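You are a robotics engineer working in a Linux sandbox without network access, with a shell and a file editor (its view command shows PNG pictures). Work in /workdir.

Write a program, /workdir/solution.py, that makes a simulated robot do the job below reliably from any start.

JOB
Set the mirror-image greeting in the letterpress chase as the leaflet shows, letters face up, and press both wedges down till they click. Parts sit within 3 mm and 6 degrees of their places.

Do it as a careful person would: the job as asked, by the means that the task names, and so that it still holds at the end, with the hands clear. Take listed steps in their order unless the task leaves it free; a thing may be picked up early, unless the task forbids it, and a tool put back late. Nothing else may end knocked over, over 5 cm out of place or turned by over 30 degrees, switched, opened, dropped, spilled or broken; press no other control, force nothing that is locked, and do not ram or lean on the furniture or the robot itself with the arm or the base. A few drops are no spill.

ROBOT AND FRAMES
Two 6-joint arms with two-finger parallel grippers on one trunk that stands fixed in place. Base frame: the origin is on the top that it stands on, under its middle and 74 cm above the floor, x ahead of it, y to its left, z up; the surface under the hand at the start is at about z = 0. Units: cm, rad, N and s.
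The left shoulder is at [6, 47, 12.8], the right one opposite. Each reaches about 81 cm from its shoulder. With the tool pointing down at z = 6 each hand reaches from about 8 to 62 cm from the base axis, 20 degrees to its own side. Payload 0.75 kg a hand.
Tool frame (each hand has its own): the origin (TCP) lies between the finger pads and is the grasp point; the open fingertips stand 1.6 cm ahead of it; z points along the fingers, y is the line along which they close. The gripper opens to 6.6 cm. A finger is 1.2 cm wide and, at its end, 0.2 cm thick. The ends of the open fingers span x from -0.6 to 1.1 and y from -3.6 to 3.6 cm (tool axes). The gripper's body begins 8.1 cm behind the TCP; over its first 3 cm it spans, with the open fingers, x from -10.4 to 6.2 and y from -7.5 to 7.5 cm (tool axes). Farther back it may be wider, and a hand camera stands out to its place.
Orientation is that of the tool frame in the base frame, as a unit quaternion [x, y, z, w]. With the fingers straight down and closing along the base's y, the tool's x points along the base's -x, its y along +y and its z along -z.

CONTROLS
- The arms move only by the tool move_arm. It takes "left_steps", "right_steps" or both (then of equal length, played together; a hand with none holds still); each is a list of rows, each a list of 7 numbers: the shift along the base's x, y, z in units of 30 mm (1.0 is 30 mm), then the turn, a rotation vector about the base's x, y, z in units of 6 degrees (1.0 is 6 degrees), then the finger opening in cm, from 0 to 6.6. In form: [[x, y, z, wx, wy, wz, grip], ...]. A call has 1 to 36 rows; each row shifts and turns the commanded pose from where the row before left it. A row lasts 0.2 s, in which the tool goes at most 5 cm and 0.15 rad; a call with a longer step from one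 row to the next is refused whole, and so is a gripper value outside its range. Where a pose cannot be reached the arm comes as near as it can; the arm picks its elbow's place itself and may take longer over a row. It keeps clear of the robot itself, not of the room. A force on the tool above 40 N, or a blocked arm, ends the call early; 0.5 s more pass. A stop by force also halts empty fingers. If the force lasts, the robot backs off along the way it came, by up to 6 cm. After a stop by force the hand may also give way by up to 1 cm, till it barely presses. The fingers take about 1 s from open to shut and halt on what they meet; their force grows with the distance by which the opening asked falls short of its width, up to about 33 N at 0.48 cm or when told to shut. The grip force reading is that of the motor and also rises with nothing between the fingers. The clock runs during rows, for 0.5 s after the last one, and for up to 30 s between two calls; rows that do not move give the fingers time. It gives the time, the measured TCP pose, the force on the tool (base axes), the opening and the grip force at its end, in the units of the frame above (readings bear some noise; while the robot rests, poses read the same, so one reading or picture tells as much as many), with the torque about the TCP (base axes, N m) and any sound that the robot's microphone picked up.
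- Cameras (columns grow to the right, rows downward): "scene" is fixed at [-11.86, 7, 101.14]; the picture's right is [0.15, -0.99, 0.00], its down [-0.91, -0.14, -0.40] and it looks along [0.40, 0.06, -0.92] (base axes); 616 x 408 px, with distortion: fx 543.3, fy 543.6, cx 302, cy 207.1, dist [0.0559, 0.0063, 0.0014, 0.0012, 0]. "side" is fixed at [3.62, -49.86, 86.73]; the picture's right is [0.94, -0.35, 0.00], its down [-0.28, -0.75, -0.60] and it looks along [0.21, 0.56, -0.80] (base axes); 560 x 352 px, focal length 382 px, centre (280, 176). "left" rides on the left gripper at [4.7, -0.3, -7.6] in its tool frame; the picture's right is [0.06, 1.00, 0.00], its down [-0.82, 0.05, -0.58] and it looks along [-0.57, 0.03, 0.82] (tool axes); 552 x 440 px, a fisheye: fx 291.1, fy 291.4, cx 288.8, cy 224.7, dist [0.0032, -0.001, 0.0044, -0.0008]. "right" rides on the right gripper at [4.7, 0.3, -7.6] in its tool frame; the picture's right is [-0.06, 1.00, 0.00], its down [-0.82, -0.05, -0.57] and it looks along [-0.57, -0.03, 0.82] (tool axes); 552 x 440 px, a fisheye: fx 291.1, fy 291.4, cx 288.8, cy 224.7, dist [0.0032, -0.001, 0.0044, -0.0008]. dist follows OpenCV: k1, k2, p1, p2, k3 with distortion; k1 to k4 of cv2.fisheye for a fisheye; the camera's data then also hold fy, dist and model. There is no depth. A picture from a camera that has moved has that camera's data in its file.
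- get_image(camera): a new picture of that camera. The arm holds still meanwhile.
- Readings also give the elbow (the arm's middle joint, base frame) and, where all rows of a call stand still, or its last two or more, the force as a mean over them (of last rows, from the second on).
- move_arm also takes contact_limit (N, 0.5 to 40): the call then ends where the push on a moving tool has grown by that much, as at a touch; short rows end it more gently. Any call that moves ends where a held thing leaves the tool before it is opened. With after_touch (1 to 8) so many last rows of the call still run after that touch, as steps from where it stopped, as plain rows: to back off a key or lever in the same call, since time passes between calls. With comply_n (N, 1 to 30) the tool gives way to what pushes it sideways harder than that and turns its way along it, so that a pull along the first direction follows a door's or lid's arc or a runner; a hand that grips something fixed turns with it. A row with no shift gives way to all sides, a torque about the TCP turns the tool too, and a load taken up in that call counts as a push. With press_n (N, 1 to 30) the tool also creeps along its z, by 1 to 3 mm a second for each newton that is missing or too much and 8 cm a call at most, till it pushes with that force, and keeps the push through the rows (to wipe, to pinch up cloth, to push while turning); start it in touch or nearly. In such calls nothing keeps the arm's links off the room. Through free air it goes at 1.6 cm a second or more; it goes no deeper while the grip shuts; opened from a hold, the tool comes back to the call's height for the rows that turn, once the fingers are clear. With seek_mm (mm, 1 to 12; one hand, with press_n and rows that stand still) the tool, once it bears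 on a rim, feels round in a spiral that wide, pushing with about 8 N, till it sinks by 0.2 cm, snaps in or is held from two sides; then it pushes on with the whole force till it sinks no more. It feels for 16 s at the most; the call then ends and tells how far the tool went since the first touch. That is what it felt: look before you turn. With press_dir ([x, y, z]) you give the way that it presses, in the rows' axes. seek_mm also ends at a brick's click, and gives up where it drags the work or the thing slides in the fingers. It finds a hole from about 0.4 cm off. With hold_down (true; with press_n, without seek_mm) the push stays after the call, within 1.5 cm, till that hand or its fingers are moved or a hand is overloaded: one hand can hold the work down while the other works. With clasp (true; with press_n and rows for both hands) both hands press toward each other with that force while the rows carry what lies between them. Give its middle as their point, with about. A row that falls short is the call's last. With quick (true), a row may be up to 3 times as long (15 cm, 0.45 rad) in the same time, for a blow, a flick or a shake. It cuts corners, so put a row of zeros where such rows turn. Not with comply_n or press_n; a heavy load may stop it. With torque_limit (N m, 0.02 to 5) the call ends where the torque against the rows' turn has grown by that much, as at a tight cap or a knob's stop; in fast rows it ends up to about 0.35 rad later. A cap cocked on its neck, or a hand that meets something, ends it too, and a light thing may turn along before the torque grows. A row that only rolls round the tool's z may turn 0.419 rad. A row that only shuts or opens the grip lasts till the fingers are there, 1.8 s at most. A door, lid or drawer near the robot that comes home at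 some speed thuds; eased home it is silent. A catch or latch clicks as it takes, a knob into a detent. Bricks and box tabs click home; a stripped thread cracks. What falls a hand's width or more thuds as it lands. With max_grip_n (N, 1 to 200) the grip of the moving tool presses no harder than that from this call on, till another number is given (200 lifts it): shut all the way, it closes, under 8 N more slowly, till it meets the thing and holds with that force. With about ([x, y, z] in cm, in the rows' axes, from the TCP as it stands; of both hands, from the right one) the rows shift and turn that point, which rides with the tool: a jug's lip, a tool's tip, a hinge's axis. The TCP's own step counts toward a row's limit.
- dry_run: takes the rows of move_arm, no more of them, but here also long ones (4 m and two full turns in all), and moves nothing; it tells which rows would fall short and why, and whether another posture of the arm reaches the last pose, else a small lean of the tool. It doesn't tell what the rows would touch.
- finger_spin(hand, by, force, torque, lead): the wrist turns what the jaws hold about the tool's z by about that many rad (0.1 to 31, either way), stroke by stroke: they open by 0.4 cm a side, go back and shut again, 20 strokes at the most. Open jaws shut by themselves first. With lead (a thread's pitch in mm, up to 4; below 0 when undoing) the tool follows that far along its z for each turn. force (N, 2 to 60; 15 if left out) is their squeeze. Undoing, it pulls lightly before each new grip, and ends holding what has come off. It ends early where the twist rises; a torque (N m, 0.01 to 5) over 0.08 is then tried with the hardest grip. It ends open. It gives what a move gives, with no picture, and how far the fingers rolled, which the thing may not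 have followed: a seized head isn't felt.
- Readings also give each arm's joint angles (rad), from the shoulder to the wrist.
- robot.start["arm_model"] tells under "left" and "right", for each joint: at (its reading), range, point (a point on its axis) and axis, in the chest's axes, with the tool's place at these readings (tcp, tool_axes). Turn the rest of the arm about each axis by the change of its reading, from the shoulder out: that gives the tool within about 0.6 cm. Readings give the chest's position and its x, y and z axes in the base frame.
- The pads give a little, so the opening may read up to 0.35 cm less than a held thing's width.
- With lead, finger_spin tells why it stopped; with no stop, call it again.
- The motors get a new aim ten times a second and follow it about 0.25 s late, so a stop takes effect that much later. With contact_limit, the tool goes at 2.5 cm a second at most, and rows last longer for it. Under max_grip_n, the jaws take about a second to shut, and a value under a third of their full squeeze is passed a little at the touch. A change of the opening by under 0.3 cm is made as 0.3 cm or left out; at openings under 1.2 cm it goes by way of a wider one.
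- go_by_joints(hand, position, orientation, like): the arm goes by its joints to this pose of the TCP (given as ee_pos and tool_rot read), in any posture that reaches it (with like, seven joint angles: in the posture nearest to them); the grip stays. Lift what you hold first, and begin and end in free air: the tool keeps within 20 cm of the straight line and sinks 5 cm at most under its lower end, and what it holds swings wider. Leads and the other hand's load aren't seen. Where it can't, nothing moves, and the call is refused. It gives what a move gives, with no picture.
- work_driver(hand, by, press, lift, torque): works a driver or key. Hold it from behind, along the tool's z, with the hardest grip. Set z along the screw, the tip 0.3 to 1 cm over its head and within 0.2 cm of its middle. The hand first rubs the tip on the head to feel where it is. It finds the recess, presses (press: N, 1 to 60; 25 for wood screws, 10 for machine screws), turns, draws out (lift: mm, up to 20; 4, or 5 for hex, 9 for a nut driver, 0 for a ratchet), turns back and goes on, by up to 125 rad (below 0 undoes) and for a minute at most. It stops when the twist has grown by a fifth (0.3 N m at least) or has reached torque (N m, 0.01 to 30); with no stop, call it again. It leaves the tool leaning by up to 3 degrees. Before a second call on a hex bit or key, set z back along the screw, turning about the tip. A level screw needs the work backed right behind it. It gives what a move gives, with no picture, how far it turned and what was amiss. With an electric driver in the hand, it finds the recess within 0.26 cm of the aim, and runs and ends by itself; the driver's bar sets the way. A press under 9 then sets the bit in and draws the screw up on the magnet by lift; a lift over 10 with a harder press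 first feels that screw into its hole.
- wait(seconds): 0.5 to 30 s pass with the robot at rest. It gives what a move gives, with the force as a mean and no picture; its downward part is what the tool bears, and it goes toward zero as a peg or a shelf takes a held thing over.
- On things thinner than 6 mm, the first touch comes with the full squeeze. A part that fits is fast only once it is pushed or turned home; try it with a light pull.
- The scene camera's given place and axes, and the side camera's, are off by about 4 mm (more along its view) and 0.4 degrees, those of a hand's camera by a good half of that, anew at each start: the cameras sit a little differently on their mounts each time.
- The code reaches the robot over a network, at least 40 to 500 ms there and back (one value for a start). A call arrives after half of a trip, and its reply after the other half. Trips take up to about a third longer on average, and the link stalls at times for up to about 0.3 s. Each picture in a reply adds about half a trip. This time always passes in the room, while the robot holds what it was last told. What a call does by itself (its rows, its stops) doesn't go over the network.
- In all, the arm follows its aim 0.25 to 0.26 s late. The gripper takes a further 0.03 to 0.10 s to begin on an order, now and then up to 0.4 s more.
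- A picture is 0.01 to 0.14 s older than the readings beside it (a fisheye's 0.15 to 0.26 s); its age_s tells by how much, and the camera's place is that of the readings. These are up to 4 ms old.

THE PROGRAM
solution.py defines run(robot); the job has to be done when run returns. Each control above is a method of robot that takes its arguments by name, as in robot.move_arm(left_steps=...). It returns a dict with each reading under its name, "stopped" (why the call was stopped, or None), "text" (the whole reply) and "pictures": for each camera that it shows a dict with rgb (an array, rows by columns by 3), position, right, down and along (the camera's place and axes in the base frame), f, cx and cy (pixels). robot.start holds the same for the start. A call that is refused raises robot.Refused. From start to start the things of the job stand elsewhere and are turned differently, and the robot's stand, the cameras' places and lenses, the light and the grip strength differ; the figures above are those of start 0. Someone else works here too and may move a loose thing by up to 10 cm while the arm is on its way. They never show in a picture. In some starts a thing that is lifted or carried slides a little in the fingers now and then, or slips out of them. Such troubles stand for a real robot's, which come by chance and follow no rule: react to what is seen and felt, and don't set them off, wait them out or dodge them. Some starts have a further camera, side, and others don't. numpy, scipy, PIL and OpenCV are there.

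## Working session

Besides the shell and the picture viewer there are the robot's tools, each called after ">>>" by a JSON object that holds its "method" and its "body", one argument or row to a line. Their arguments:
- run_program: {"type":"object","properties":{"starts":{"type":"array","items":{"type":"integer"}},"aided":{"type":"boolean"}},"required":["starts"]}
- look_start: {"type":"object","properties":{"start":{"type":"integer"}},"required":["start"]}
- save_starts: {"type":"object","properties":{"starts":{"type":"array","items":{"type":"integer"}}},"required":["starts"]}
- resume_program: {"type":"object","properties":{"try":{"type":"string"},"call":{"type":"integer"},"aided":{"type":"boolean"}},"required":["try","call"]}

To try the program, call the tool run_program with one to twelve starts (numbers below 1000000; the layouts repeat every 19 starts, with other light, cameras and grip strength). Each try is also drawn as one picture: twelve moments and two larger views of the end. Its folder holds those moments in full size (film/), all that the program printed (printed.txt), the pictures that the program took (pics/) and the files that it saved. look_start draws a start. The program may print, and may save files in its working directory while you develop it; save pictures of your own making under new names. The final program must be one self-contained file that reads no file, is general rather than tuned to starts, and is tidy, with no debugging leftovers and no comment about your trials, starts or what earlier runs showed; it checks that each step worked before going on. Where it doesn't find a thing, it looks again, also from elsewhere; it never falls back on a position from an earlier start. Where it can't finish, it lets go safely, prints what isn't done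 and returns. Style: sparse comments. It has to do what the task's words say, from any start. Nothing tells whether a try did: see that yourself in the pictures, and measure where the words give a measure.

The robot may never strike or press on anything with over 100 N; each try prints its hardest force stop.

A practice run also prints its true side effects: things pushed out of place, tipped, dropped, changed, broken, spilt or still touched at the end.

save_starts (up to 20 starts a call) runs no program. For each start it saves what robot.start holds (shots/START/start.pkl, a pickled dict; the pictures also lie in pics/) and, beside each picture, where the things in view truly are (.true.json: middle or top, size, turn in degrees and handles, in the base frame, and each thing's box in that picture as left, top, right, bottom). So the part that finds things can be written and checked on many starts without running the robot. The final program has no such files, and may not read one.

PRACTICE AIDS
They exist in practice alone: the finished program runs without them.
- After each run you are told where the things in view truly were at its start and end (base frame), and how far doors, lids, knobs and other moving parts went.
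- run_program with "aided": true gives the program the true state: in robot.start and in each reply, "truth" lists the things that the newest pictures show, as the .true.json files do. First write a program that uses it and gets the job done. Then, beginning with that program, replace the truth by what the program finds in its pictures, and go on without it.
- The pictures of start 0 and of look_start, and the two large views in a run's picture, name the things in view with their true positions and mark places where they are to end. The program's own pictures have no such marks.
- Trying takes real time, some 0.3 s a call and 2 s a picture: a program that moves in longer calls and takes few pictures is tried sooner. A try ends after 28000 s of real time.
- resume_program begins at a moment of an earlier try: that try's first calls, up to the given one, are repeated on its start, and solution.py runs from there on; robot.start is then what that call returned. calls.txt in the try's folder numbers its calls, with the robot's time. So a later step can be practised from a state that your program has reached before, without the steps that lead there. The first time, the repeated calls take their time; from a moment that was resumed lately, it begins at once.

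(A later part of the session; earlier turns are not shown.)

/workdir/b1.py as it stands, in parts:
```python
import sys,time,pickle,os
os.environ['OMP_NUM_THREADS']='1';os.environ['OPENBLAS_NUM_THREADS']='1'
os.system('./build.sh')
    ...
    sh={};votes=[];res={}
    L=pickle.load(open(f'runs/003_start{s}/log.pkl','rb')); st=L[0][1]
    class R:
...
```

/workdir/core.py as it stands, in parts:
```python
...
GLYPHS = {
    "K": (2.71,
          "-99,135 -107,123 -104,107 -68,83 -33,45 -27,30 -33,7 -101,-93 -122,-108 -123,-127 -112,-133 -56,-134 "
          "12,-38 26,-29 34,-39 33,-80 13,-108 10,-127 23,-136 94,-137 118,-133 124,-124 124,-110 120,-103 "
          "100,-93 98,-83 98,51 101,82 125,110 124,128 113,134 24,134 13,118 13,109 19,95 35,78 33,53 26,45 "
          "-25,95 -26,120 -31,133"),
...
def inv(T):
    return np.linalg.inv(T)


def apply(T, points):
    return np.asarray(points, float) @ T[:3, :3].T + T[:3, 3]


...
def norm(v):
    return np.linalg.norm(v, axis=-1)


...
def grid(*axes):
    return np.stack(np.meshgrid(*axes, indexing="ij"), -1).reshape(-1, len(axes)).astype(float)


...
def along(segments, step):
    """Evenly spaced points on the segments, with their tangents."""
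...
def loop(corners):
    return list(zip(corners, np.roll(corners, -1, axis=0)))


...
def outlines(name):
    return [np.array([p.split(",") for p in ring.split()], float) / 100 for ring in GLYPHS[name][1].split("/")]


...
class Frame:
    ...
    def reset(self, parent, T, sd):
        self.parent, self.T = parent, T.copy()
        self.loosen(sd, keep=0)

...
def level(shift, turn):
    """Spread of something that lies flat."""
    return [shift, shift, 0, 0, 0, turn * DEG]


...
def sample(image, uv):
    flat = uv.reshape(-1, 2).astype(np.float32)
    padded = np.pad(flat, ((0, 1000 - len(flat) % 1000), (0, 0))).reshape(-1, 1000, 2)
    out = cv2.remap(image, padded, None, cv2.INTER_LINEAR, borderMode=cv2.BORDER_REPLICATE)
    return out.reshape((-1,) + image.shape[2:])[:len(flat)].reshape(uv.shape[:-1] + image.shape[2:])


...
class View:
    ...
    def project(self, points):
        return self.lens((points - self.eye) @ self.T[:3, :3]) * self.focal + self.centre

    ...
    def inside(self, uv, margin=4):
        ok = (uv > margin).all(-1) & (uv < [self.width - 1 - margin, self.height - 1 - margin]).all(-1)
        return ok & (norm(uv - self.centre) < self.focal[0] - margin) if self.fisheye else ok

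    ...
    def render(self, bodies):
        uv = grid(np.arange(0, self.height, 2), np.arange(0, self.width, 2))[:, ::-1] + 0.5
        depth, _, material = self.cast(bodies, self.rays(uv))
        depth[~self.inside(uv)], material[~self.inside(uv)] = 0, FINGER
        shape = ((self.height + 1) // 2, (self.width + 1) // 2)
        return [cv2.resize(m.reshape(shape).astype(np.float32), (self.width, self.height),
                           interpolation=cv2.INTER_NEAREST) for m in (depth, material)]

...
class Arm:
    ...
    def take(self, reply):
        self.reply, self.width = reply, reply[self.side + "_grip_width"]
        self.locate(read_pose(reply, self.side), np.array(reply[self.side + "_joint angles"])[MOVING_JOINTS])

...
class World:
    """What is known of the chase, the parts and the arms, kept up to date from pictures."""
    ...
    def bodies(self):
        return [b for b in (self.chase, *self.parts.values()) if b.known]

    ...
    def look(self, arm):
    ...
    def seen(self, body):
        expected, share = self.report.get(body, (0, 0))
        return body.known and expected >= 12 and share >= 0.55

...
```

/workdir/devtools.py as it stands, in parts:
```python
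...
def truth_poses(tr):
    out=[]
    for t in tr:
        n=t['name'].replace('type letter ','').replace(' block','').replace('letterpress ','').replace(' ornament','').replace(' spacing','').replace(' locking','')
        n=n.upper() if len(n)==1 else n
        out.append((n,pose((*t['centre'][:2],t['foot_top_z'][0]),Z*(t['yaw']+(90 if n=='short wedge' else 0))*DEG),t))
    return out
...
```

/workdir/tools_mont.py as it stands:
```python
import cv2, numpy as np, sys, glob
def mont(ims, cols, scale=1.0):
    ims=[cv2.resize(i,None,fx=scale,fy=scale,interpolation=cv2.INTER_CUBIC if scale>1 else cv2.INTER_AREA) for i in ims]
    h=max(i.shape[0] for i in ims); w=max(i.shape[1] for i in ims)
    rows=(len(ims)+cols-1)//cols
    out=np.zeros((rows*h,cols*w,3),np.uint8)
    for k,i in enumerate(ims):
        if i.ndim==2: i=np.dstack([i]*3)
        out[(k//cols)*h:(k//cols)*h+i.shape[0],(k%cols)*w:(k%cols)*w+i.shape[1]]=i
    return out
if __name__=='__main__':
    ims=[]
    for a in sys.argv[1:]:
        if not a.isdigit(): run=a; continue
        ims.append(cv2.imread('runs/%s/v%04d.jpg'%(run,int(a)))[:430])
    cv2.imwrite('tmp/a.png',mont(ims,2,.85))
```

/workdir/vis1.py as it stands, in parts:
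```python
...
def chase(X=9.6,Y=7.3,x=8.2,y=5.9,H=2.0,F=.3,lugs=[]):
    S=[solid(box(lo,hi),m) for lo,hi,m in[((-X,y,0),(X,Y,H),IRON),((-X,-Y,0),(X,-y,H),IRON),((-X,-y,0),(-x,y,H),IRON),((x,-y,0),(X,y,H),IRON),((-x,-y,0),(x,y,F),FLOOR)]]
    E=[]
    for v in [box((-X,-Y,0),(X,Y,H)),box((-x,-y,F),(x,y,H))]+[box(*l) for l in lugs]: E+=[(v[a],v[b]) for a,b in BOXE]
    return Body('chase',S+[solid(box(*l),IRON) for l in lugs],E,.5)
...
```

View /workdir/tmp/a.png

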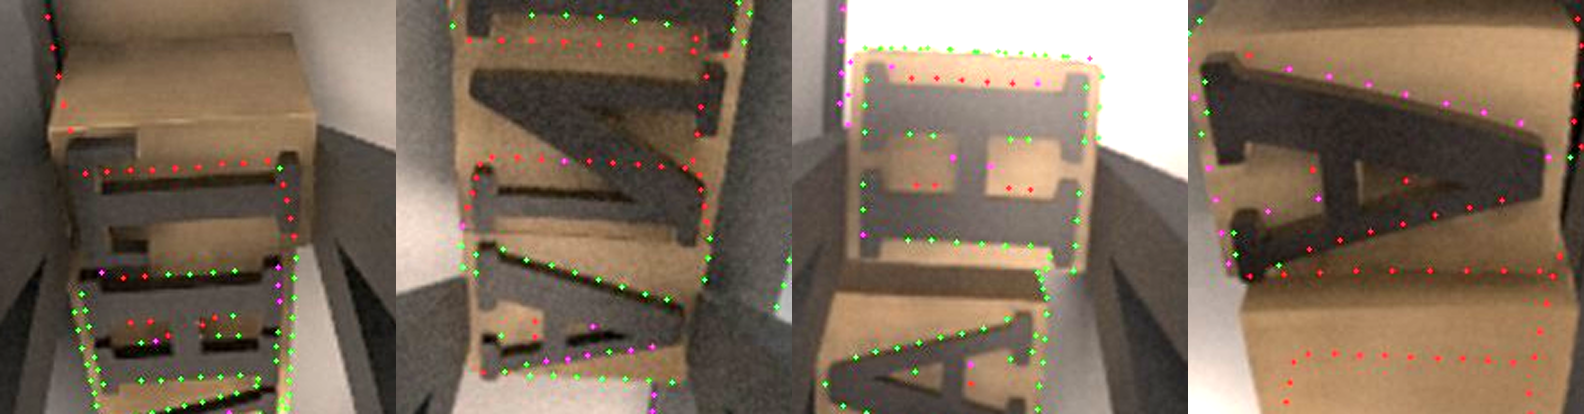

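```bash
cd /workdir; df -h . | tail -1; cat > c3.py <<'E'
import sys,pickle,os
os.environ['OPENBLAS_NUM_THREADS']='1'
from devtools import *
out=[]
for s in (0,9,12,17):
    L=pickle.load(open(f'runs/003_start{s}/log.pkl','rb')); st=L[0][1]
    class R:
        start=st
        def get_image(self,camera): return self.r
    rb=R(); w=World(rb)
    for k,(tag,r) in enumerate(L[1:]):
        if tag[0]!='pic':
            for a in w.arms: a.take(r)
            continue
        rb.r=r
        if tag[1]=='scene':
            T=[t[1] for t in truth_poses(r['truth']) if t[0]=='chase'][0]; w.chase.reset(None,T,level(1,1)); w.chase.known=True; continue
        a=w.arms[tag[1]=='right']; w.look(a); v=w.view
        for p in w.parts.values():
            if p.name in GLYPHS and w.seen(p) and w.report[p][0]>35 and norm(p.T[:3,3]-v.eye)<24:
                eye=apply(inv(p.T),v.eye)
                g=grid(np.arange(-175,176,2.5)/100,np.arange(-175,176,2.5)/100,[2.3]); uv=v.project(apply(p.T,g))
                dep=v.render([b for b in w.bodies() if b is not p]+[a.fingers])[0]
                ok=v.inside(uv)&(sample(dep,uv)>norm(eye)+1)
                if ok.all(): out.append((p.name,eye,sample(v.image,uv).reshape(141,141,3).transpose(1,0,2)[::-1],s))
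pickle.dump(out,open('tmp/faces.pkl','wb')); print(len(out),{n:sum(o[0]==n for o in out) for n in GLYPHS})
from tools_mont import mont
ims=[]
for n in GLYPHS:
    c=sorted([o for o in out if o[0]==n],key=lambda o:norm(o[1]))[:4]
    for o in c:
        im=cv2.resize((o[2][...,::-1]/np.percentile(o[2],90)*230).clip(0,255).astype(np.uint8),None,fx=1.4,fy=1.4,interpolation=cv2.INTER_CUBIC)
        for ring in outlines(n):
            for q in along(loop(np.c_[ring,ring[:,0]*0]),.12)[0]: cv2.circle(im,(int(round((q[0]*40+70.5)*1.4-.5)),int(round((-q[1]*40+70.5)*1.4-.5))),0,(0,255,0))
        cv2.putText(im,'%.0f %.0f %.0f'%tuple(o[1]),(2,11),0,.4,(255,0,0)); ims.append(im)
    ims+=[ims[-1]*0]*(4-len(c))
cv2.imwrite('tmp/a.png',mont(ims,8))
E
python c3.py
```

```text
/dev/vda        252G  2.3G   79G   3% /
2 {'K': 0, 'N': 1, 'A': 0, 'H': 0, 'T': 0, 'heart': 0, 'U': 0, 'O': 1, 'Y': 0, 'flower': 0}Traceback (most recent call last):
  File "/workdir/c3.py", line 36, in <module>
    ims+=[ims[-1]*0]*(4-len(c))
          ~~~^^^^
IndexError: list index out of range
```

View /workdir/tmp/a.png

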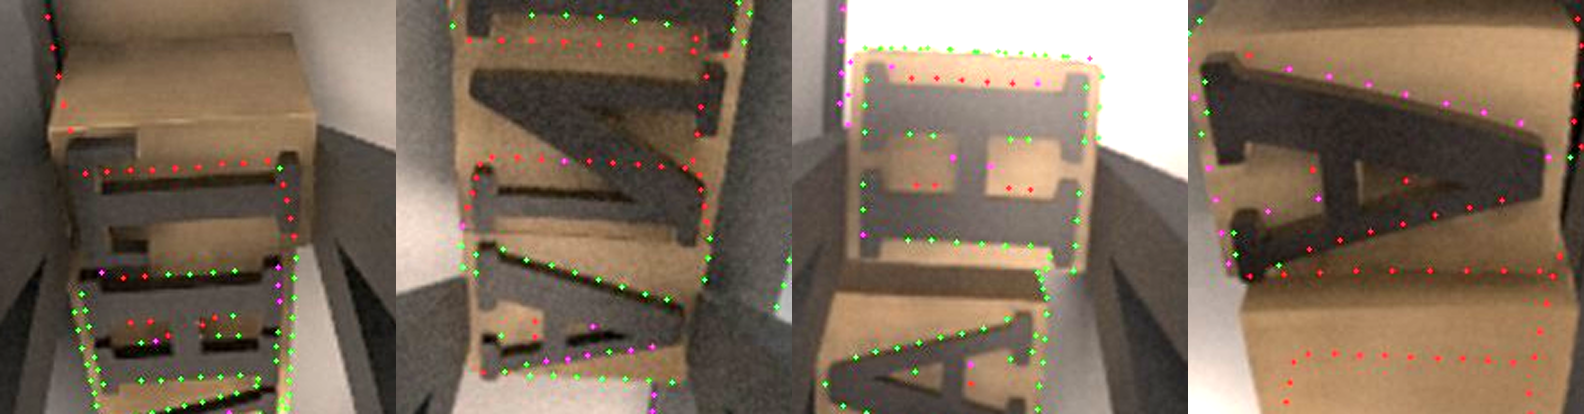

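```bash
cd /workdir && ls && cat build.sh && wc -l src/*.py && cat src/head.py && cat src/see.py
```

```text
a1.py
a10.py
a11.py
a12.py
a13.py
a14.py
a2.py
a3.py
a4.py
a5.py
a6.py
a7.py
a8.py
a9.py
b1.py
b2.py
build.sh
c1.py
c2.py
c3.py
core.py
dev.py
devtools.py
kin.py
pics
runs
shots
solution.py
src
start0
tmp
tools_mont.py
vis0.py
vis1.py
#!/bin/bash
cd /workdir
cat src/head.py src/glyphs.py src/see.py src/arm.py src/world.py src/plan.py src/job.py > core.py
if [ "$1" = final ]; then grep -v '#DEV' core.py > solution.py; else cat core.py src/devtail.py > solution.py; fi
python -c "import solution"
  213 src/arm.py
   96 src/devtail.py
   18 src/exp_ident.py
   42 src/glyphs.py
   14 src/head.py
  273 src/job.py
  128 src/plan.py
  592 src/see.py
  144 src/world.py
 1520 total
"""Set the mirror-image THANK YOU in the letterpress chase and press both wedges home.

Known shapes are fitted to the edges in the hand cameras' pictures. One Kalman filter holds the poses of
all things together with the errors of the arms' readings and camera mounts. Lengths in cm, angles in rad.
"""
import itertools

import cv2
import numpy as np
from scipy import ndimage
from scipy.spatial import ConvexHull
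from scipy.spatial.transform import Rotation

# Block width, and the outline of its face in units of 0.1 mm.
LINES = (("K", "N", "A", "H", "T"), ("heart", "U", "O", "Y", "flower"))
EITHER_WAY_UP = ("H", "O", "flower")
BLOCK_DEPTH, BLOCK_BODY, BLOCK_FACE = 3.0, 2.1, 2.3
BARS = {"first long bar": 12.2, "second long bar": 12.2, "short bar": 9.2}
BAR_SIDE = 1.6
WEDGES = {"long wedge": 5.4, "short wedge": 4.2}
WEDGE_WIDTH, WEDGE_HEIGHT = 2.4, 2.1

# The chase's x runs along the lines and its y towards the first line, as in the leaflet's view from above.
OUTER, INNER, RIM, BED = (9.6, 7.3), (8.21, 5.91), 2.0, 0.8
LUGS = (((-5.59, -5.91), (-4.83, -4.84)), ((0.75, -5.91), (1.51, -4.84)),
        ((7.14, -1.73), (8.21, -0.97)), ((7.14, 3.42), (8.21, 4.17)))
LUG_TOP = 1.9

# One finger in the tool frame, with the gripper shut: the blade, and the knuckle behind it.
BLADE = np.array([[0.95, 0, 1.57], [-0.07, 0, 1.54], [-2.46, 0.66, -5], [1.77, 1.75, -2.5],
                  [0.95, 0.02, 1.57], [2.25, 0.65, -5], [2.25, 2.8, -5], [-2.46, 2.8, -5]])
KNUCKLE = ((-2.7, 0.7, -8.5), (2.8, 14, -4.4))

TABLE, STEEL, IRON, FINGER, WOOD, BROWN, ORANGE, INK = range(8)
WARM = 0.34
X, Y, Z = np.eye(3)
DEG = np.pi / 180


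# ---------------------------------------------------------------- geometry

def rot(w):
    return cv2.Rodrigues(np.asarray(w, float))[0]


def rotvec(R):
    return Rotation.from_matrix(R[:3, :3]).as_rotvec()


def pose(p=(0, 0, 0), w=(0, 0, 0)):
    T = np.eye(4)
    T[:3, :3], T[:3, 3] = rot(w), p
    return T


def from_axes(p, R):
    u, _, vt = np.linalg.svd(np.asarray(R, float))
    T = pose(p)
    T[:3, :3] = u @ vt
    return T


def inv(T):
    return np.linalg.inv(T)


def apply(T, points):
    return np.asarray(points, float) @ T[:3, :3].T + T[:3, 3]


def yaw_of(T):
    return np.arctan2(T[1, 0], T[0, 0])


def wrap(angle, period=2 * np.pi):
    return (angle + period / 2) % period - period / 2


def norm(v):
    return np.linalg.norm(v, axis=-1)


def unit(v):
    return v / np.maximum(norm(v), 1e-12)[..., None]


def soft(x):
    return 1 / (1 + np.exp(-np.clip(x, -20, 20)))


def span(half, step):
    n = int(half / step + 1e-6)
    return np.arange(-n, n + 1) * step


def grid(*axes):
    return np.stack(np.meshgrid(*axes, indexing="ij"), -1).reshape(-1, len(axes)).astype(float)


def box(lo, hi):
    return np.array(list(itertools.product(*zip(lo, hi))), float)


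def box_edges(corners):
    return [(corners[a], corners[b]) for a in range(8) for b in range(a) if a ^ b in (1, 2, 4)]


def along(segments, step):
    """Evenly spaced points on the segments, with their tangents."""
    points, tangents = [np.zeros((0, 3))], [np.zeros((0, 3))]
    for a, b in segments:
        n = max(1, round(norm(b - a) / step))
        points.append(a + (np.arange(n)[:, None] + 0.5) / n * (b - a))
        tangents.append(np.tile(unit(b - a), (n, 1)))
    return np.concatenate(points), np.concatenate(tangents)


def loop(corners):
    return list(zip(corners, np.roll(corners, -1, axis=0)))


def rectangle(x, y, z):
    return loop(np.array([[x, y, z], [-x, y, z], [-x, -y, z], [x, -y, z]], float))


def solid(corners, material):
    planes = ConvexHull(corners).equations
    planes = planes[np.unique(planes.round(4) + 0.0, axis=0, return_index=True)[1]]
    middle = corners.mean(0)
    return planes, material, middle, norm(corners - middle).max()


def outlines(name):
    return [np.array([p.split(",") for p in ring.split()], float) / 100 for ring in GLYPHS[name][1].split("/")]


def wood_at(name, points):
    """Share of bare wood round each point of a block's face."""
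    face = np.ones((400, 400), np.float32)
    cv2.fillPoly(face, [np.round(ring * 100 + 200).astype(np.int32) for ring in outlines(name)], 0)
    return sample(cv2.GaussianBlur(face, (0, 0), 6), points[:, :2] * 100 + 200)


# ---------------------------------------------------------------- the filter and the things in it

class Filter:
    """Joint covariance of the small errors, six each, of all frames."""

    def __init__(self):
        self.frames, self.P = [], np.zeros((0, 0))

    def add(self, frame):
        self.frames.append(frame)
        self.P = np.pad(self.P, (0, 6))
        return slice(len(self.P) - 6, len(self.P))

    def nudge(self, step):
        for frame in self.frames:
            frame.nudge(step[frame.slot])

    def save(self):
        return [dict(vars(frame)) for frame in self.frames]

    def restore(self, saved):
        for frame, state in zip(self.frames, saved):
            vars(frame).update(state)


class Frame:
    def __init__(self, flt, parent=None, T=np.eye(4), sd=0):
        self.filter, self.slot = flt, flt.add(self)
        self.reset(parent, T, sd)

    def reset(self, parent, T, sd):
        self.parent, self.T = parent, T.copy()
        self.loosen(sd, keep=0)

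    def loosen(self, sd, keep=1.0):
        P = self.filter.P
        P[self.slot] *= keep
        P[:, self.slot] *= keep
        P[self.slot, self.slot] += np.diag(np.ones(6) * np.square(sd))

    def nudge(self, step):
        T = pose(self.T[:3, 3] + step[:3])
        T[:3, :3] = rot(step[3:]) @ self.T[:3, :3]
        self.T = T

    def world(self):
        return self.parent.world() @ self.T if self.parent else self.T

    def own_twist(self):
        R = self.parent.world()[:3, :3] if self.parent else np.eye(3)
        return np.block([[R, np.cross(self.world()[:3, 3], R.T).T], [np.zeros((3, 3)), R]])

    def twist(self):
        """How the frame moves in the world for each entry of the filter's state."""
        M = self.parent.twist() if self.parent else np.zeros((6, len(self.filter.P)))
        M[:, self.slot] = self.own_twist()
        return M


def level(shift, turn):
    """Spread of something that lies flat."""
    return [shift, shift, 0, 0, 0, turn * DEG]


class Body(Frame):
    def __init__(self, flt, name, solids, edges, step=0.35):
        super().__init__(flt)
        self.name, self.solids, self.known = name, solids, False
        self.points, self.tangents = along(edges, step)
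        self.relief = np.zeros(len(self.points), bool)

    def distance(self, points):
        """How far the points lie outside the body's footprint."""
        return (np.abs(apply(inv(self.world()), points)[..., :2]) - self.size[:2] / 2).max(-1)


class Chase(Body):
    size = np.array([*OUTER, RIM / 2]) * 2

    def __init__(self, flt):
        (a, b), (x, y) = OUTER, INNER
        lugs = [box((*lo, BED), (*hi, LUG_TOP)) for lo, hi in LUGS]
        walls = [box((-a, y, 0), (a, b, RIM)), box((-a, -b, 0), (a, -y, RIM)),
                 box((-a, -y, 0), (-x, y, RIM)), box((x, -y, 0), (a, y, RIM))]
        solids = [solid(v, IRON) for v in walls + lugs] + [solid(box((-x, -y, 0), (x, y, BED)), STEEL)]
        shapes = [box((-a, -b, 0.08), (a, b, RIM)), box((-x, -y, BED - 0.03), (x, y, RIM))] + lugs
        super().__init__(flt, "chase", solids, [e for v in shapes for e in box_edges(v)], 0.45)
        rings = [(rectangle(a - 0.7, b - 0.7, RIM), IRON), (rectangle(x - 1.8, y - 1.8, BED), STEEL),
                 (rectangle(a + 1.2, b + 1.2, 0), TABLE)]
        rings = [(along(edges, 1.8)[0], material) for edges, material in rings]
        self.skin = np.concatenate([p for p, _ in rings])
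        self.coat = np.concatenate([np.full(len(p), m) for p, m in rings])
        self.probes = self.skin, self.coat


class Part(Body):
    """Origin in the middle of the underside; x along a bar or wedge, y up the letter."""

    def __init__(self, flt, name):
        if name in GLYPHS:
            self.size, self.material = np.array([GLYPHS[name][0], BLOCK_DEPTH, BLOCK_BODY]), WOOD
        elif name in BARS:
            self.size, self.material = np.array([BARS[name], BAR_SIDE, BAR_SIDE]), BROWN
        else:
            self.size, self.material = np.array([WEDGES[name], WEDGE_WIDTH, WEDGE_HEIGHT]), ORANGE
        self.period = np.pi if name in EITHER_WAY_UP or name not in GLYPHS else 2 * np.pi
        x, y, z = self.size * [0.5, 0.5, 1]
        corners = box((-x, -y, 0.23), (x, y, z))
        if self.material == ORANGE:
            corners[::2, :2] -= np.sign(corners[::2, :2]) * 0.09
        super().__init__(flt, name, [solid(corners, self.material)], box_edges(corners))
        self.corners = corners
        rim = along(rectangle(x - 0.2, y - 0.2, z - 0.3), 2.2)[0]
        self.probes = rim, np.full(len(rim), INK)
        if self.material == WOOD:
            rings = [np.c_[ring, np.full(len(ring), BLOCK_FACE)] for ring in outlines(name)]
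            points, tangents = along([e for ring in rings for e in loop(ring) if norm(e[1] - e[0]) > 0.28], 0.3)
            self.relief = np.r_[self.relief, np.ones(len(points), bool)]
            self.points, self.tangents = np.r_[self.points, points], np.r_[self.tangents, tangents]
            self.skin = grid(span(x - 0.05, 0.18), span(y - 0.05, 0.18), [BLOCK_FACE - 0.08])
            self.wood = wood_at(name, self.skin)
        else:
            top, foot = (along(rectangle(x - d, y - d, h), 0.5)[0] for d, h in ((0.15, z), (0.3, 0.35)))
            self.skin = np.r_[top, foot]
            self.coat = np.r_[np.full(len(top), self.material), np.full(len(foot), INK)]


class Fingers(Body):
    def __init__(self, flt, tool):
        super().__init__(flt, "fingers", [], [])
        self.parent, self.known = tool, True
        self.probes = np.zeros((0, 3)), np.zeros(0, int)

    def open_to(self, width, measure):
        sides = [(v + [0, width / 2, 0]) * [1, s, 1] for s in (1, -1) for v in (BLADE, box(*KNUCKLE))]
        self.solids = [solid(v, FINGER) for v in sides]
        edges = [(v[a], v[a] + share * (v[b] - v[a])) for v in sides[::2]
                 for a, b, share in ((0, 1, 1), (1, 2, 0.6), (0, 3, 0.7))]
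        self.points, self.tangents = along(edges if measure else [], 0.2)
        self.relief = np.zeros(len(self.points), bool)


# ---------------------------------------------------------------- pictures

def sample(image, uv):
    flat = uv.reshape(-1, 2).astype(np.float32)
    padded = np.pad(flat, ((0, 1000 - len(flat) % 1000), (0, 0))).reshape(-1, 1000, 2)
    out = cv2.remap(image, padded, None, cv2.INTER_LINEAR, borderMode=cv2.BORDER_REPLICATE)
    return out.reshape((-1,) + image.shape[2:])[:len(flat)].reshape(uv.shape[:-1] + image.shape[2:])


def camera_pose(picture):
    return from_axes(picture["position"], np.array([picture["right"], picture["down"], picture["along"]]).T)


def tones(colour):
    """Brightness, warmth (red against blue) and redness (red against green), with the table as white."""
    r, g, b = np.moveaxis(np.maximum(colour, 0) + 0.03, -1, 0)
    return colour.mean(-1), np.log(r / b), np.log(r / g)


def woodiness(colour):
    return colour[..., 1] - 0.6 * colour[..., 2]


class View:
    def __init__(self, picture):
        self.T = camera_pose(picture)
        self.fisheye = picture.get("model") == "fisheye"
        self.focal = np.array([picture["f"], picture.get("fy", picture["f"])])
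        self.centre = np.array([picture["cx"], picture["cy"]])
        self.k = np.asarray(picture.get("dist", np.zeros(5)), float)
        rgb = np.asarray(picture["rgb"], np.float32)[..., :3]
        self.height, self.width = rgb.shape[:2]
        pixels = cv2.GaussianBlur(rgb, (0, 0), 2)[::4, ::4].reshape(-1, 3) + 1
        pixels = pixels[pixels.mean(1) > 0.5 * np.percentile(pixels.mean(1), 75)]
        warmth = np.log(pixels[:, 0] / pixels[:, 2])
        self.image = rgb / np.median(pixels[warmth < np.percentile(warmth, 8) + 0.07], axis=0)
        smooth = cv2.GaussianBlur(self.image, (0, 0), 0.8)
        self.light, self.warmth, red = tones(smooth)
        self.wood = woodiness(smooth)
        warm = soft((self.warmth - WARM + 0.07 * soft((0.33 - self.light) / 0.05)) / 0.035)
        reddish = soft((red - 0.47 * self.warmth) / 0.015)
        orange = soft((red - 0.56) / 0.025)
        blue = soft((0.09 - self.warmth) / 0.015) * soft((self.light - 0.4) / 0.04)
        dark = soft((0.72 - self.light) / 0.06)
        self.looks = {TABLE: blue, STEEL: (1 - blue) * (1 - dark * (1 - warm)), IRON: (1 - blue) * (1 - warm) * dark,
                      BROWN: warm * reddish * (1 - orange), ORANGE: warm * orange, INK: warm}

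    @property
    def eye(self):
        return self.T[:3, 3]

    def lens(self, v):
        k = self.k
        if self.fisheye:
            r = np.hypot(v[..., 0], v[..., 1]) + 1e-9
            a = np.arctan2(r, v[..., 2])
            s = a * a
            return v[..., :2] * (a * (1 + s * (k[0] + s * (k[1] + s * (k[2] + s * k[3])))) / r)[..., None]
        x, y = (v[..., i] / np.maximum(v[..., 2], 1e-3) for i in (0, 1))
        s = np.minimum(x * x + y * y, 2.0)
        gain = 1 + s * (k[0] + s * (k[1] + s * k[4]))
        return np.stack([x * gain + 2 * k[2] * x * y + k[3] * (s + 2 * x * x),
                         y * gain + 2 * k[3] * x * y + k[2] * (s + 2 * y * y)], -1)

    def project(self, points):
        return self.lens((points - self.eye) @ self.T[:3, :3]) * self.focal + self.centre

    def motion(self, points):
        """How the points' pixels move with a twist of the world."""
        D = np.stack([(self.project(points + 1e-3 * d) - self.project(points)) * 1e3 for d in (X, Y, Z)], -1)
        return np.concatenate([D, np.cross(points[:, None], D)], -1)

    def rays(self, uv):
        want = (uv - self.centre) / self.focal
        m = want
        for _ in range(3):
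            a = norm(m)[..., None] + 1e-9
            v = np.concatenate([m / a * np.sin(a), np.cos(a)] if self.fisheye else [m, np.ones_like(a)], -1)
            m = m + want - self.lens(v)
        return unit(v) @ self.T[:3, :3].T

    def inside(self, uv, margin=4):
        ok = (uv > margin).all(-1) & (uv < [self.width - 1 - margin, self.height - 1 - margin]).all(-1)
        return ok & (norm(uv - self.centre) < self.focal[0] - margin) if self.fisheye else ok

    def ground(self, uv, z):
        d = self.rays(uv)
        return self.eye + d * ((z - self.eye[2]) / np.minimum(d[..., 2], -0.05))[..., None]

    def cast(self, bodies, rays):
        """Distance, face number and material of the first thing that each ray meets."""
        depth = np.where(rays[:, 2] < -0.02, -self.eye[2] / np.minimum(rays[:, 2], -0.02), 1e3)
        face, material = np.zeros((2, len(rays)), int)
        count = 0
        for body in bodies:
            T = body.world()
            eye = (self.eye - T[:3, 3]) @ T[:3, :3]
            for planes, stuff, middle, radius in body.solids:
                count += 1
                to = T[:3, :3] @ (middle - eye)
                clear = to @ to - radius ** 2
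                i = np.flatnonzero(rays @ to > np.sqrt(clear)) if clear > 0 else np.arange(len(rays))
                slope = rays[i] @ (T[:3, :3] @ planes[:, :3].T) + 1e-12
                t = -(planes[:, :3] @ eye + planes[:, 3]) / slope
                entry = np.where(slope < 0, t, -1e9)
                near = entry.max(1)
                hit = (near > 0) & (near < np.where(slope > 0, t, 1e9).min(1)) & (near < depth[i])
                depth[i[hit]], material[i[hit]] = near[hit], stuff
                face[i[hit]] = count * 32 + entry.argmax(1)[hit]
        return depth, face, material

    def render(self, bodies):
        uv = grid(np.arange(0, self.height, 2), np.arange(0, self.width, 2))[:, ::-1] + 0.5
        depth, _, material = self.cast(bodies, self.rays(uv))
        depth[~self.inside(uv)], material[~self.inside(uv)] = 0, FINGER
        shape = ((self.height + 1) // 2, (self.width + 1) // 2)
        return [cv2.resize(m.reshape(shape).astype(np.float32), (self.width, self.height),
                           interpolation=cv2.INTER_NEAREST) for m in (depth, material)]

    def edges(self, bodies):
        """The points of the bodies' edges that should show, and the materials on their two sides."""
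        owner = np.concatenate([np.full(len(b.points), i) for i, b in enumerate(bodies)])
        relief = np.concatenate([b.relief for b in bodies])
        local = np.concatenate([b.points for b in bodies])
        poses = np.array([b.world() for b in bodies])[owner]
        tangent = np.einsum("nij,nj->ni", poses[:, :3, :3], np.concatenate([b.tangents for b in bodies]))
        outward = np.cross(tangent, poses[:, :3, 2])
        facing = (outward * (self.eye - poses[:, :3, 3])).sum(1) > 0
        local[relief & facing, 2] = BLOCK_BODY
        world = np.einsum("nij,nj->ni", poses[:, :3, :3], local) + poses[:, :3, 3]
        uv, distance = self.project(world), norm(world - self.eye)
        step = self.project(world + 0.01 * tangent) - uv
        normal = unit(step[:, ::-1] * [-1, 1])
        normal[relief & (((self.project(world + 0.01 * outward) - uv) * normal).sum(1) < 0)] *= -1
        steep = (unit(self.eye - world) * poses[:, :3, 2]).sum(1)
        ok = self.inside(uv) & (norm(step) > 0.055) & (~relief | (distance < 27) & (steep > 0.55))
        ok[ok] = self.cast(bodies, unit(world[ok] - self.eye))[0] > distance[ok] - 0.08
        e = {k: v[ok] for k, v in dict(owner=owner, local=local, uv=uv, normal=normal, relief=relief).items()}
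        probes = e["uv"][:, None] + np.array([-4, -2.5, -0.4, 0.4, 2.5, 4])[:, None] * e["normal"][:, None]
        _, face, stuff = (a.reshape(-1, 6) for a in self.cast(bodies, self.rays(probes.reshape(-1, 2))))
        e["a"], e["b"] = np.where(e["relief"], INK, stuff[:, 2]), np.where(e["relief"], WOOD, stuff[:, 3])
        e["clean"] = (face[:, 1] == face[:, 2]) & (face[:, 3] == face[:, 4]) | e["relief"]
        plain = (face[:, 2] != face[:, 3]) & (stuff[:, 1] == stuff[:, 2]) & (stuff[:, 3] == stuff[:, 4])
        finger = np.array([isinstance(b, Fingers) for b in bodies])[e["owner"]]
        ok = np.where(e["relief"], (stuff[:, 2:4] == WOOD).all(1), plain) & (finger | (stuff != FINGER).all(1))
        ok &= ~finger | (np.minimum(e["a"], e["b"]) < IRON)
        e["bold"] = (e["a"] != e["b"]) & (np.minimum(e["a"], e["b"]) < WOOD)
        return {k: v[ok] for k, v in e.items()}

    def match(self, e, reach):
        """For each edge point, the best fitting edge within reach pixels and how good it is."""
        s = span(reach + 3, 0.5)
        uv = e["uv"][:, None] + s[:, None] * e["normal"][:, None]
        side = (e["normal"][:, ::-1] * [-1, 1])[:, None]
        colour = sum(sample(self.image, uv + k * side) for k in range(-2, 3)) / 5
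        colour = ndimage.gaussian_filter1d(colour, 1.2, axis=1, mode="nearest")
        change = colour[:, 6:-4] - colour[:, 4:-6]
        slope = np.hypot(norm(change), 1.7 * (change[..., 0] - change[..., 2]))
        light, warmth, _ = tones(colour)
        a, b = e["a"][:, None], e["b"][:, None]
        before, after = np.s_[:, 2:-10], np.s_[:, 10:-2]
        fit = 1.0
        for stuff, at in ((a, before), (b, after)):
            fit = fit * soft(np.where(stuff >= WOOD, warmth[at] - WARM + 0.14, WARM + 0.08 - warmth[at]) / 0.04)
        warmer = np.select([(a < WOOD) != (b < WOOD), a + b == TABLE + IRON], [0.1, 0.05]) * np.sign(b - a)
        fit = fit * np.where(warmer != 0, soft(4 * ((warmth[after] - warmth[before]) / (warmer + 1e-9) - 1)), 1)
        darker = ((a < WOOD) & (b < WOOD) & (warmer == 0)) * np.sign(b - a)
        fit = fit * np.where(darker != 0, soft((np.log((light[before] + 0.04) / (light[after] + 0.04)) * darker - 0.15) / 0.06), 1)
        wood = woodiness(colour)
        fit = np.where(e["relief"][:, None], soft((wood[after] - wood[before] - 0.04) / 0.015), fit)
        peak = (slope[:, 1:-1] >= slope[:, :-2]) & (slope[:, 1:-1] > slope[:, 2:])
        good = peak * fit * np.minimum(slope[:, 1:-1] / 0.08, 1)
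        j = (good * np.sqrt(slope[:, 1:-1]) * np.exp(-(s[6:-6] / reach) ** 2)).argmax(1)
        i = np.arange(len(j))
        lo, mid, hi = slope[i, j], slope[i, j + 1], slope[i, j + 2]
        offset = s[6:-6][j] + peak[i, j] * 0.25 * (lo - hi) / np.minimum(lo - 2 * mid + hi, -1e-6)
        return offset, good[i, j]

    def rate(self, body, poses, depth):
        """How well the body's colours or letter match at each pose, leaving out what is hidden."""
        scores = []
        for chunk in np.array_split(poses, 1 + len(poses) * len(body.skin) // 300000):
            points = (body.skin @ chunk[:, :3, :3].transpose(0, 2, 1) + chunk[:, None, :3, 3]).astype(np.float32)
            uv = self.project(points)
            seen = self.inside(uv) & (sample(depth, uv) > norm(points - self.eye) - 0.5)
            count = np.maximum(seen.sum(1), 1)
            if body.name in GLYPHS:
                a, b = ((m - (m * seen).sum(1, keepdims=True) / count[:, None]) * seen
                        for m in (sample(self.wood, uv), body.wood[None]))
                warm = (sample(self.looks[INK], uv) * seen) @ body.wood / np.maximum(seen @ body.wood, 1)
                score = (a * b).sum(1) / (norm(a) * norm(b) + 1e-6) + np.minimum(warm - 0.85, 0)
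            else:
                score = sum((sample(self.looks[m], uv[:, body.coat == m]) * seen[:, body.coat == m]).sum(1)
                            for m in set(body.coat)) / count
            scores.append(score * np.minimum(seen.mean(1) / 0.6, 1) ** 0.5)
        return np.concatenate(scores)

    def search(self, body, start, steps, depth):
        """Best of the poses start * step, each step being x, y, z and a rotation vector."""
        poses = np.tile(np.eye(4), (len(steps), 1, 1))
        turns, index = np.unique(steps[:, 3:], axis=0, return_inverse=True)
        poses[:, :3, :3], poses[:, :3, 3] = np.array([rot(w) for w in turns])[index.ravel()], steps[:, :3]
        poses = start @ poses
        scores = self.rate(body, poses, depth)
        best = (scores - 1e-3 * norm(steps)).argmax()
        return scores[best], poses[best]

    def blobs(self, material):
        """Outlines of the warm patches that lie clear on the table or the chase and that nothing explains."""
        warm = cv2.morphologyEx(np.uint8(self.looks[INK] > 0.5), cv2.MORPH_CLOSE, disc(2))
        taken = cv2.dilate(np.uint8(material >= FINGER), disc(2))
        plain = (self.looks[TABLE] > 0.3) | (material > TABLE)
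        for outline in cv2.findContours(warm, cv2.RETR_EXTERNAL, cv2.CHAIN_APPROX_NONE)[0]:
            if cv2.contourArea(outline) < 0.0004 * self.focal[0] ** 2:
                continue
            mask = cv2.fillConvexPoly(np.zeros_like(warm), cv2.convexHull(outline), 1)
            ring = cv2.dilate(mask, disc(8)) > cv2.dilate(mask, disc(4))
            if plain[ring].mean() > 0.55 and taken[mask > 0].mean() < 0.5:
                yield outline[:, 0].astype(float), mask > 0, not taken[outline[:, 0, 1], outline[:, 0, 0]].any()

    def overlay(self, part, outline, z, tilt=np.eye(4)):
        """The pose, lying at height z, at which the part's silhouette best covers an outline; and how well."""
        def shadow(T):
            corners = apply(T, part.corners)
            return hull(self.eye + (corners - self.eye) * (self.eye[2] / (self.eye[2] - corners[:, 2:])))

        patch = hull(self.ground(outline, 0))
        middle = centroid(patch)
        best = 0, None
        for turns in (span(90, 10) * DEG, span(6, 2) * DEG):
            start = best[1] if best[0] else pose((*middle, z)) @ tilt
            for turn in turns:
                T = pose(w=Z * turn) @ start
                T[:3, 3] = start[:3, 3]
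                for _ in range(2):
                    T[:2, 3] += (middle - centroid(shadow(T))) * (1 - (z + 1) / self.eye[2])
                both = cv2.intersectConvexConvex(shadow(T), patch)[0]
                share = both / (cv2.contourArea(shadow(T)) + cv2.contourArea(patch) - both)
                best = max(best, (share, T), key=first)
        return best


def first(pair):
    return pair[0]


def disc(radius):
    return cv2.getStructuringElement(cv2.MORPH_ELLIPSE, (2 * radius + 1, 2 * radius + 1))


def hull(points):
    return cv2.convexHull(points[:, :2].astype(np.float32))[:, 0]


def centroid(polygon):
    m = cv2.moments(polygon)
    return np.array([m["m10"], m["m01"]]) / m["m00"] if m["m00"] else polygon.mean(0)


def flat_steps(half, step, turns):
    return grid(span(half, step), span(half, step), [0], [0], [0], turns)


def align(view, camera, bodies):
    """The step of the filter's state that best lays the bodies on their colours, from however far off."""
    P = camera.filter.P
    free = (view.render([b for b in bodies if isinstance(b, Fingers)])[1] != FINGER).astype(np.float32)
    points = [apply(b.world(), b.probes[0]) for b in bodies]
    J = np.concatenate([view.motion(p) @ (b.twist() - camera.twist()) for b, p in zip(bodies, points)])
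    uv, coat = view.project(np.concatenate(points)), np.concatenate([b.probes[1] for b in bodies])
    ok = view.inside(uv, -20) & (norm(np.concatenate(points) - view.eye) < 45)
    if ok.sum() < 4:
        return np.zeros(len(P))
    J, uv, coat = J[ok].reshape(-1, len(P)), uv[ok], coat[ok]
    power, modes = (a[..., -3:] for a in np.linalg.eigh(J @ P @ J.T))
    steps = P @ J.T @ modes / np.sqrt(power + 1e-9)
    amounts = grid(*(span(3, max(0.2, 3.5 / np.sqrt(p / len(uv) + 1e-9))) for p in power))
    moved = uv + (amounts @ (J @ steps).T).reshape(len(amounts), -1, 2).astype(np.float32)
    score = sum(sample(cv2.GaussianBlur((view.looks[m] - 0.5) * free, (0, 0), 2.5), moved[:, coat == m]).sum(1)
                for m in set(coat))
    return steps @ amounts[(score - 0.3 * (amounts ** 2).sum(1)).argmax()]


def fit(view, camera, bodies, guess, muted=(), reaches=(8, 5, 3, 2)):
    """Iterated Kalman update. Gives the new covariance and each body's points expected and share found."""
    flt = camera.filter
    total = np.zeros(len(flt.P)) + guess
    flt.nudge(total)
    keep = np.array([b not in muted for b in bodies])
    for reach in reaches:
        view.T = camera.world()
        e = view.edges(bodies)
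        offset, good = view.match(e, reach)
        target = e["uv"] + offset[:, None] * e["normal"]
        usable = e["bold"] if reach > 3 else e["clean"]
        use = keep[e["owner"]] & (good > 0.3) & (usable | e["relief"] & (reach < 6))
        for _ in range(3):
            view.T = camera.world()
            poses = np.array([b.world() for b in bodies])[e["owner"]]
            points = np.einsum("nij,nj->ni", poses[:, :3, :3], e["local"]) + poses[:, :3, 3]
            miss = ((view.project(points) - target) * e["normal"]).sum(1)
            rows = np.einsum("ni,nij->nj", e["normal"], view.motion(points))
            weight = use * good / (1 + (miss / max(0.8, reach / 2.5)) ** 2) ** 2 / max(1.5, reach / 2) ** 2
            H, g, own = np.zeros_like(flt.P), np.zeros(len(flt.P)), camera.twist()
            for i in np.unique(e["owner"][use]):
                m, M = e["owner"] == i, bodies[i].twist() - own
                H += M.T @ (rows[m].T * weight[m] @ rows[m]) @ M
                g += M.T @ (rows[m].T @ (weight * miss)[m])
            P = np.linalg.solve(np.eye(len(g)) + flt.P @ H, flt.P)
            step = P @ (H @ total - g) - total
            flt.nudge(step)
            total += step
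    view.T = camera.world()
    telling = e["bold"] | e["relief"]
    found = (good > 0.3) & (np.abs(miss) < 1.3)
    report = {}
    for i, body in enumerate(bodies):
        m = telling & (e["owner"] == i)
        report[body] = (m.sum(), found[m].mean() if m.any() else 0.0)
    view.e, view.miss, view.good = e, miss, good  #DEV
    return (P + P.T) / 2, report
```

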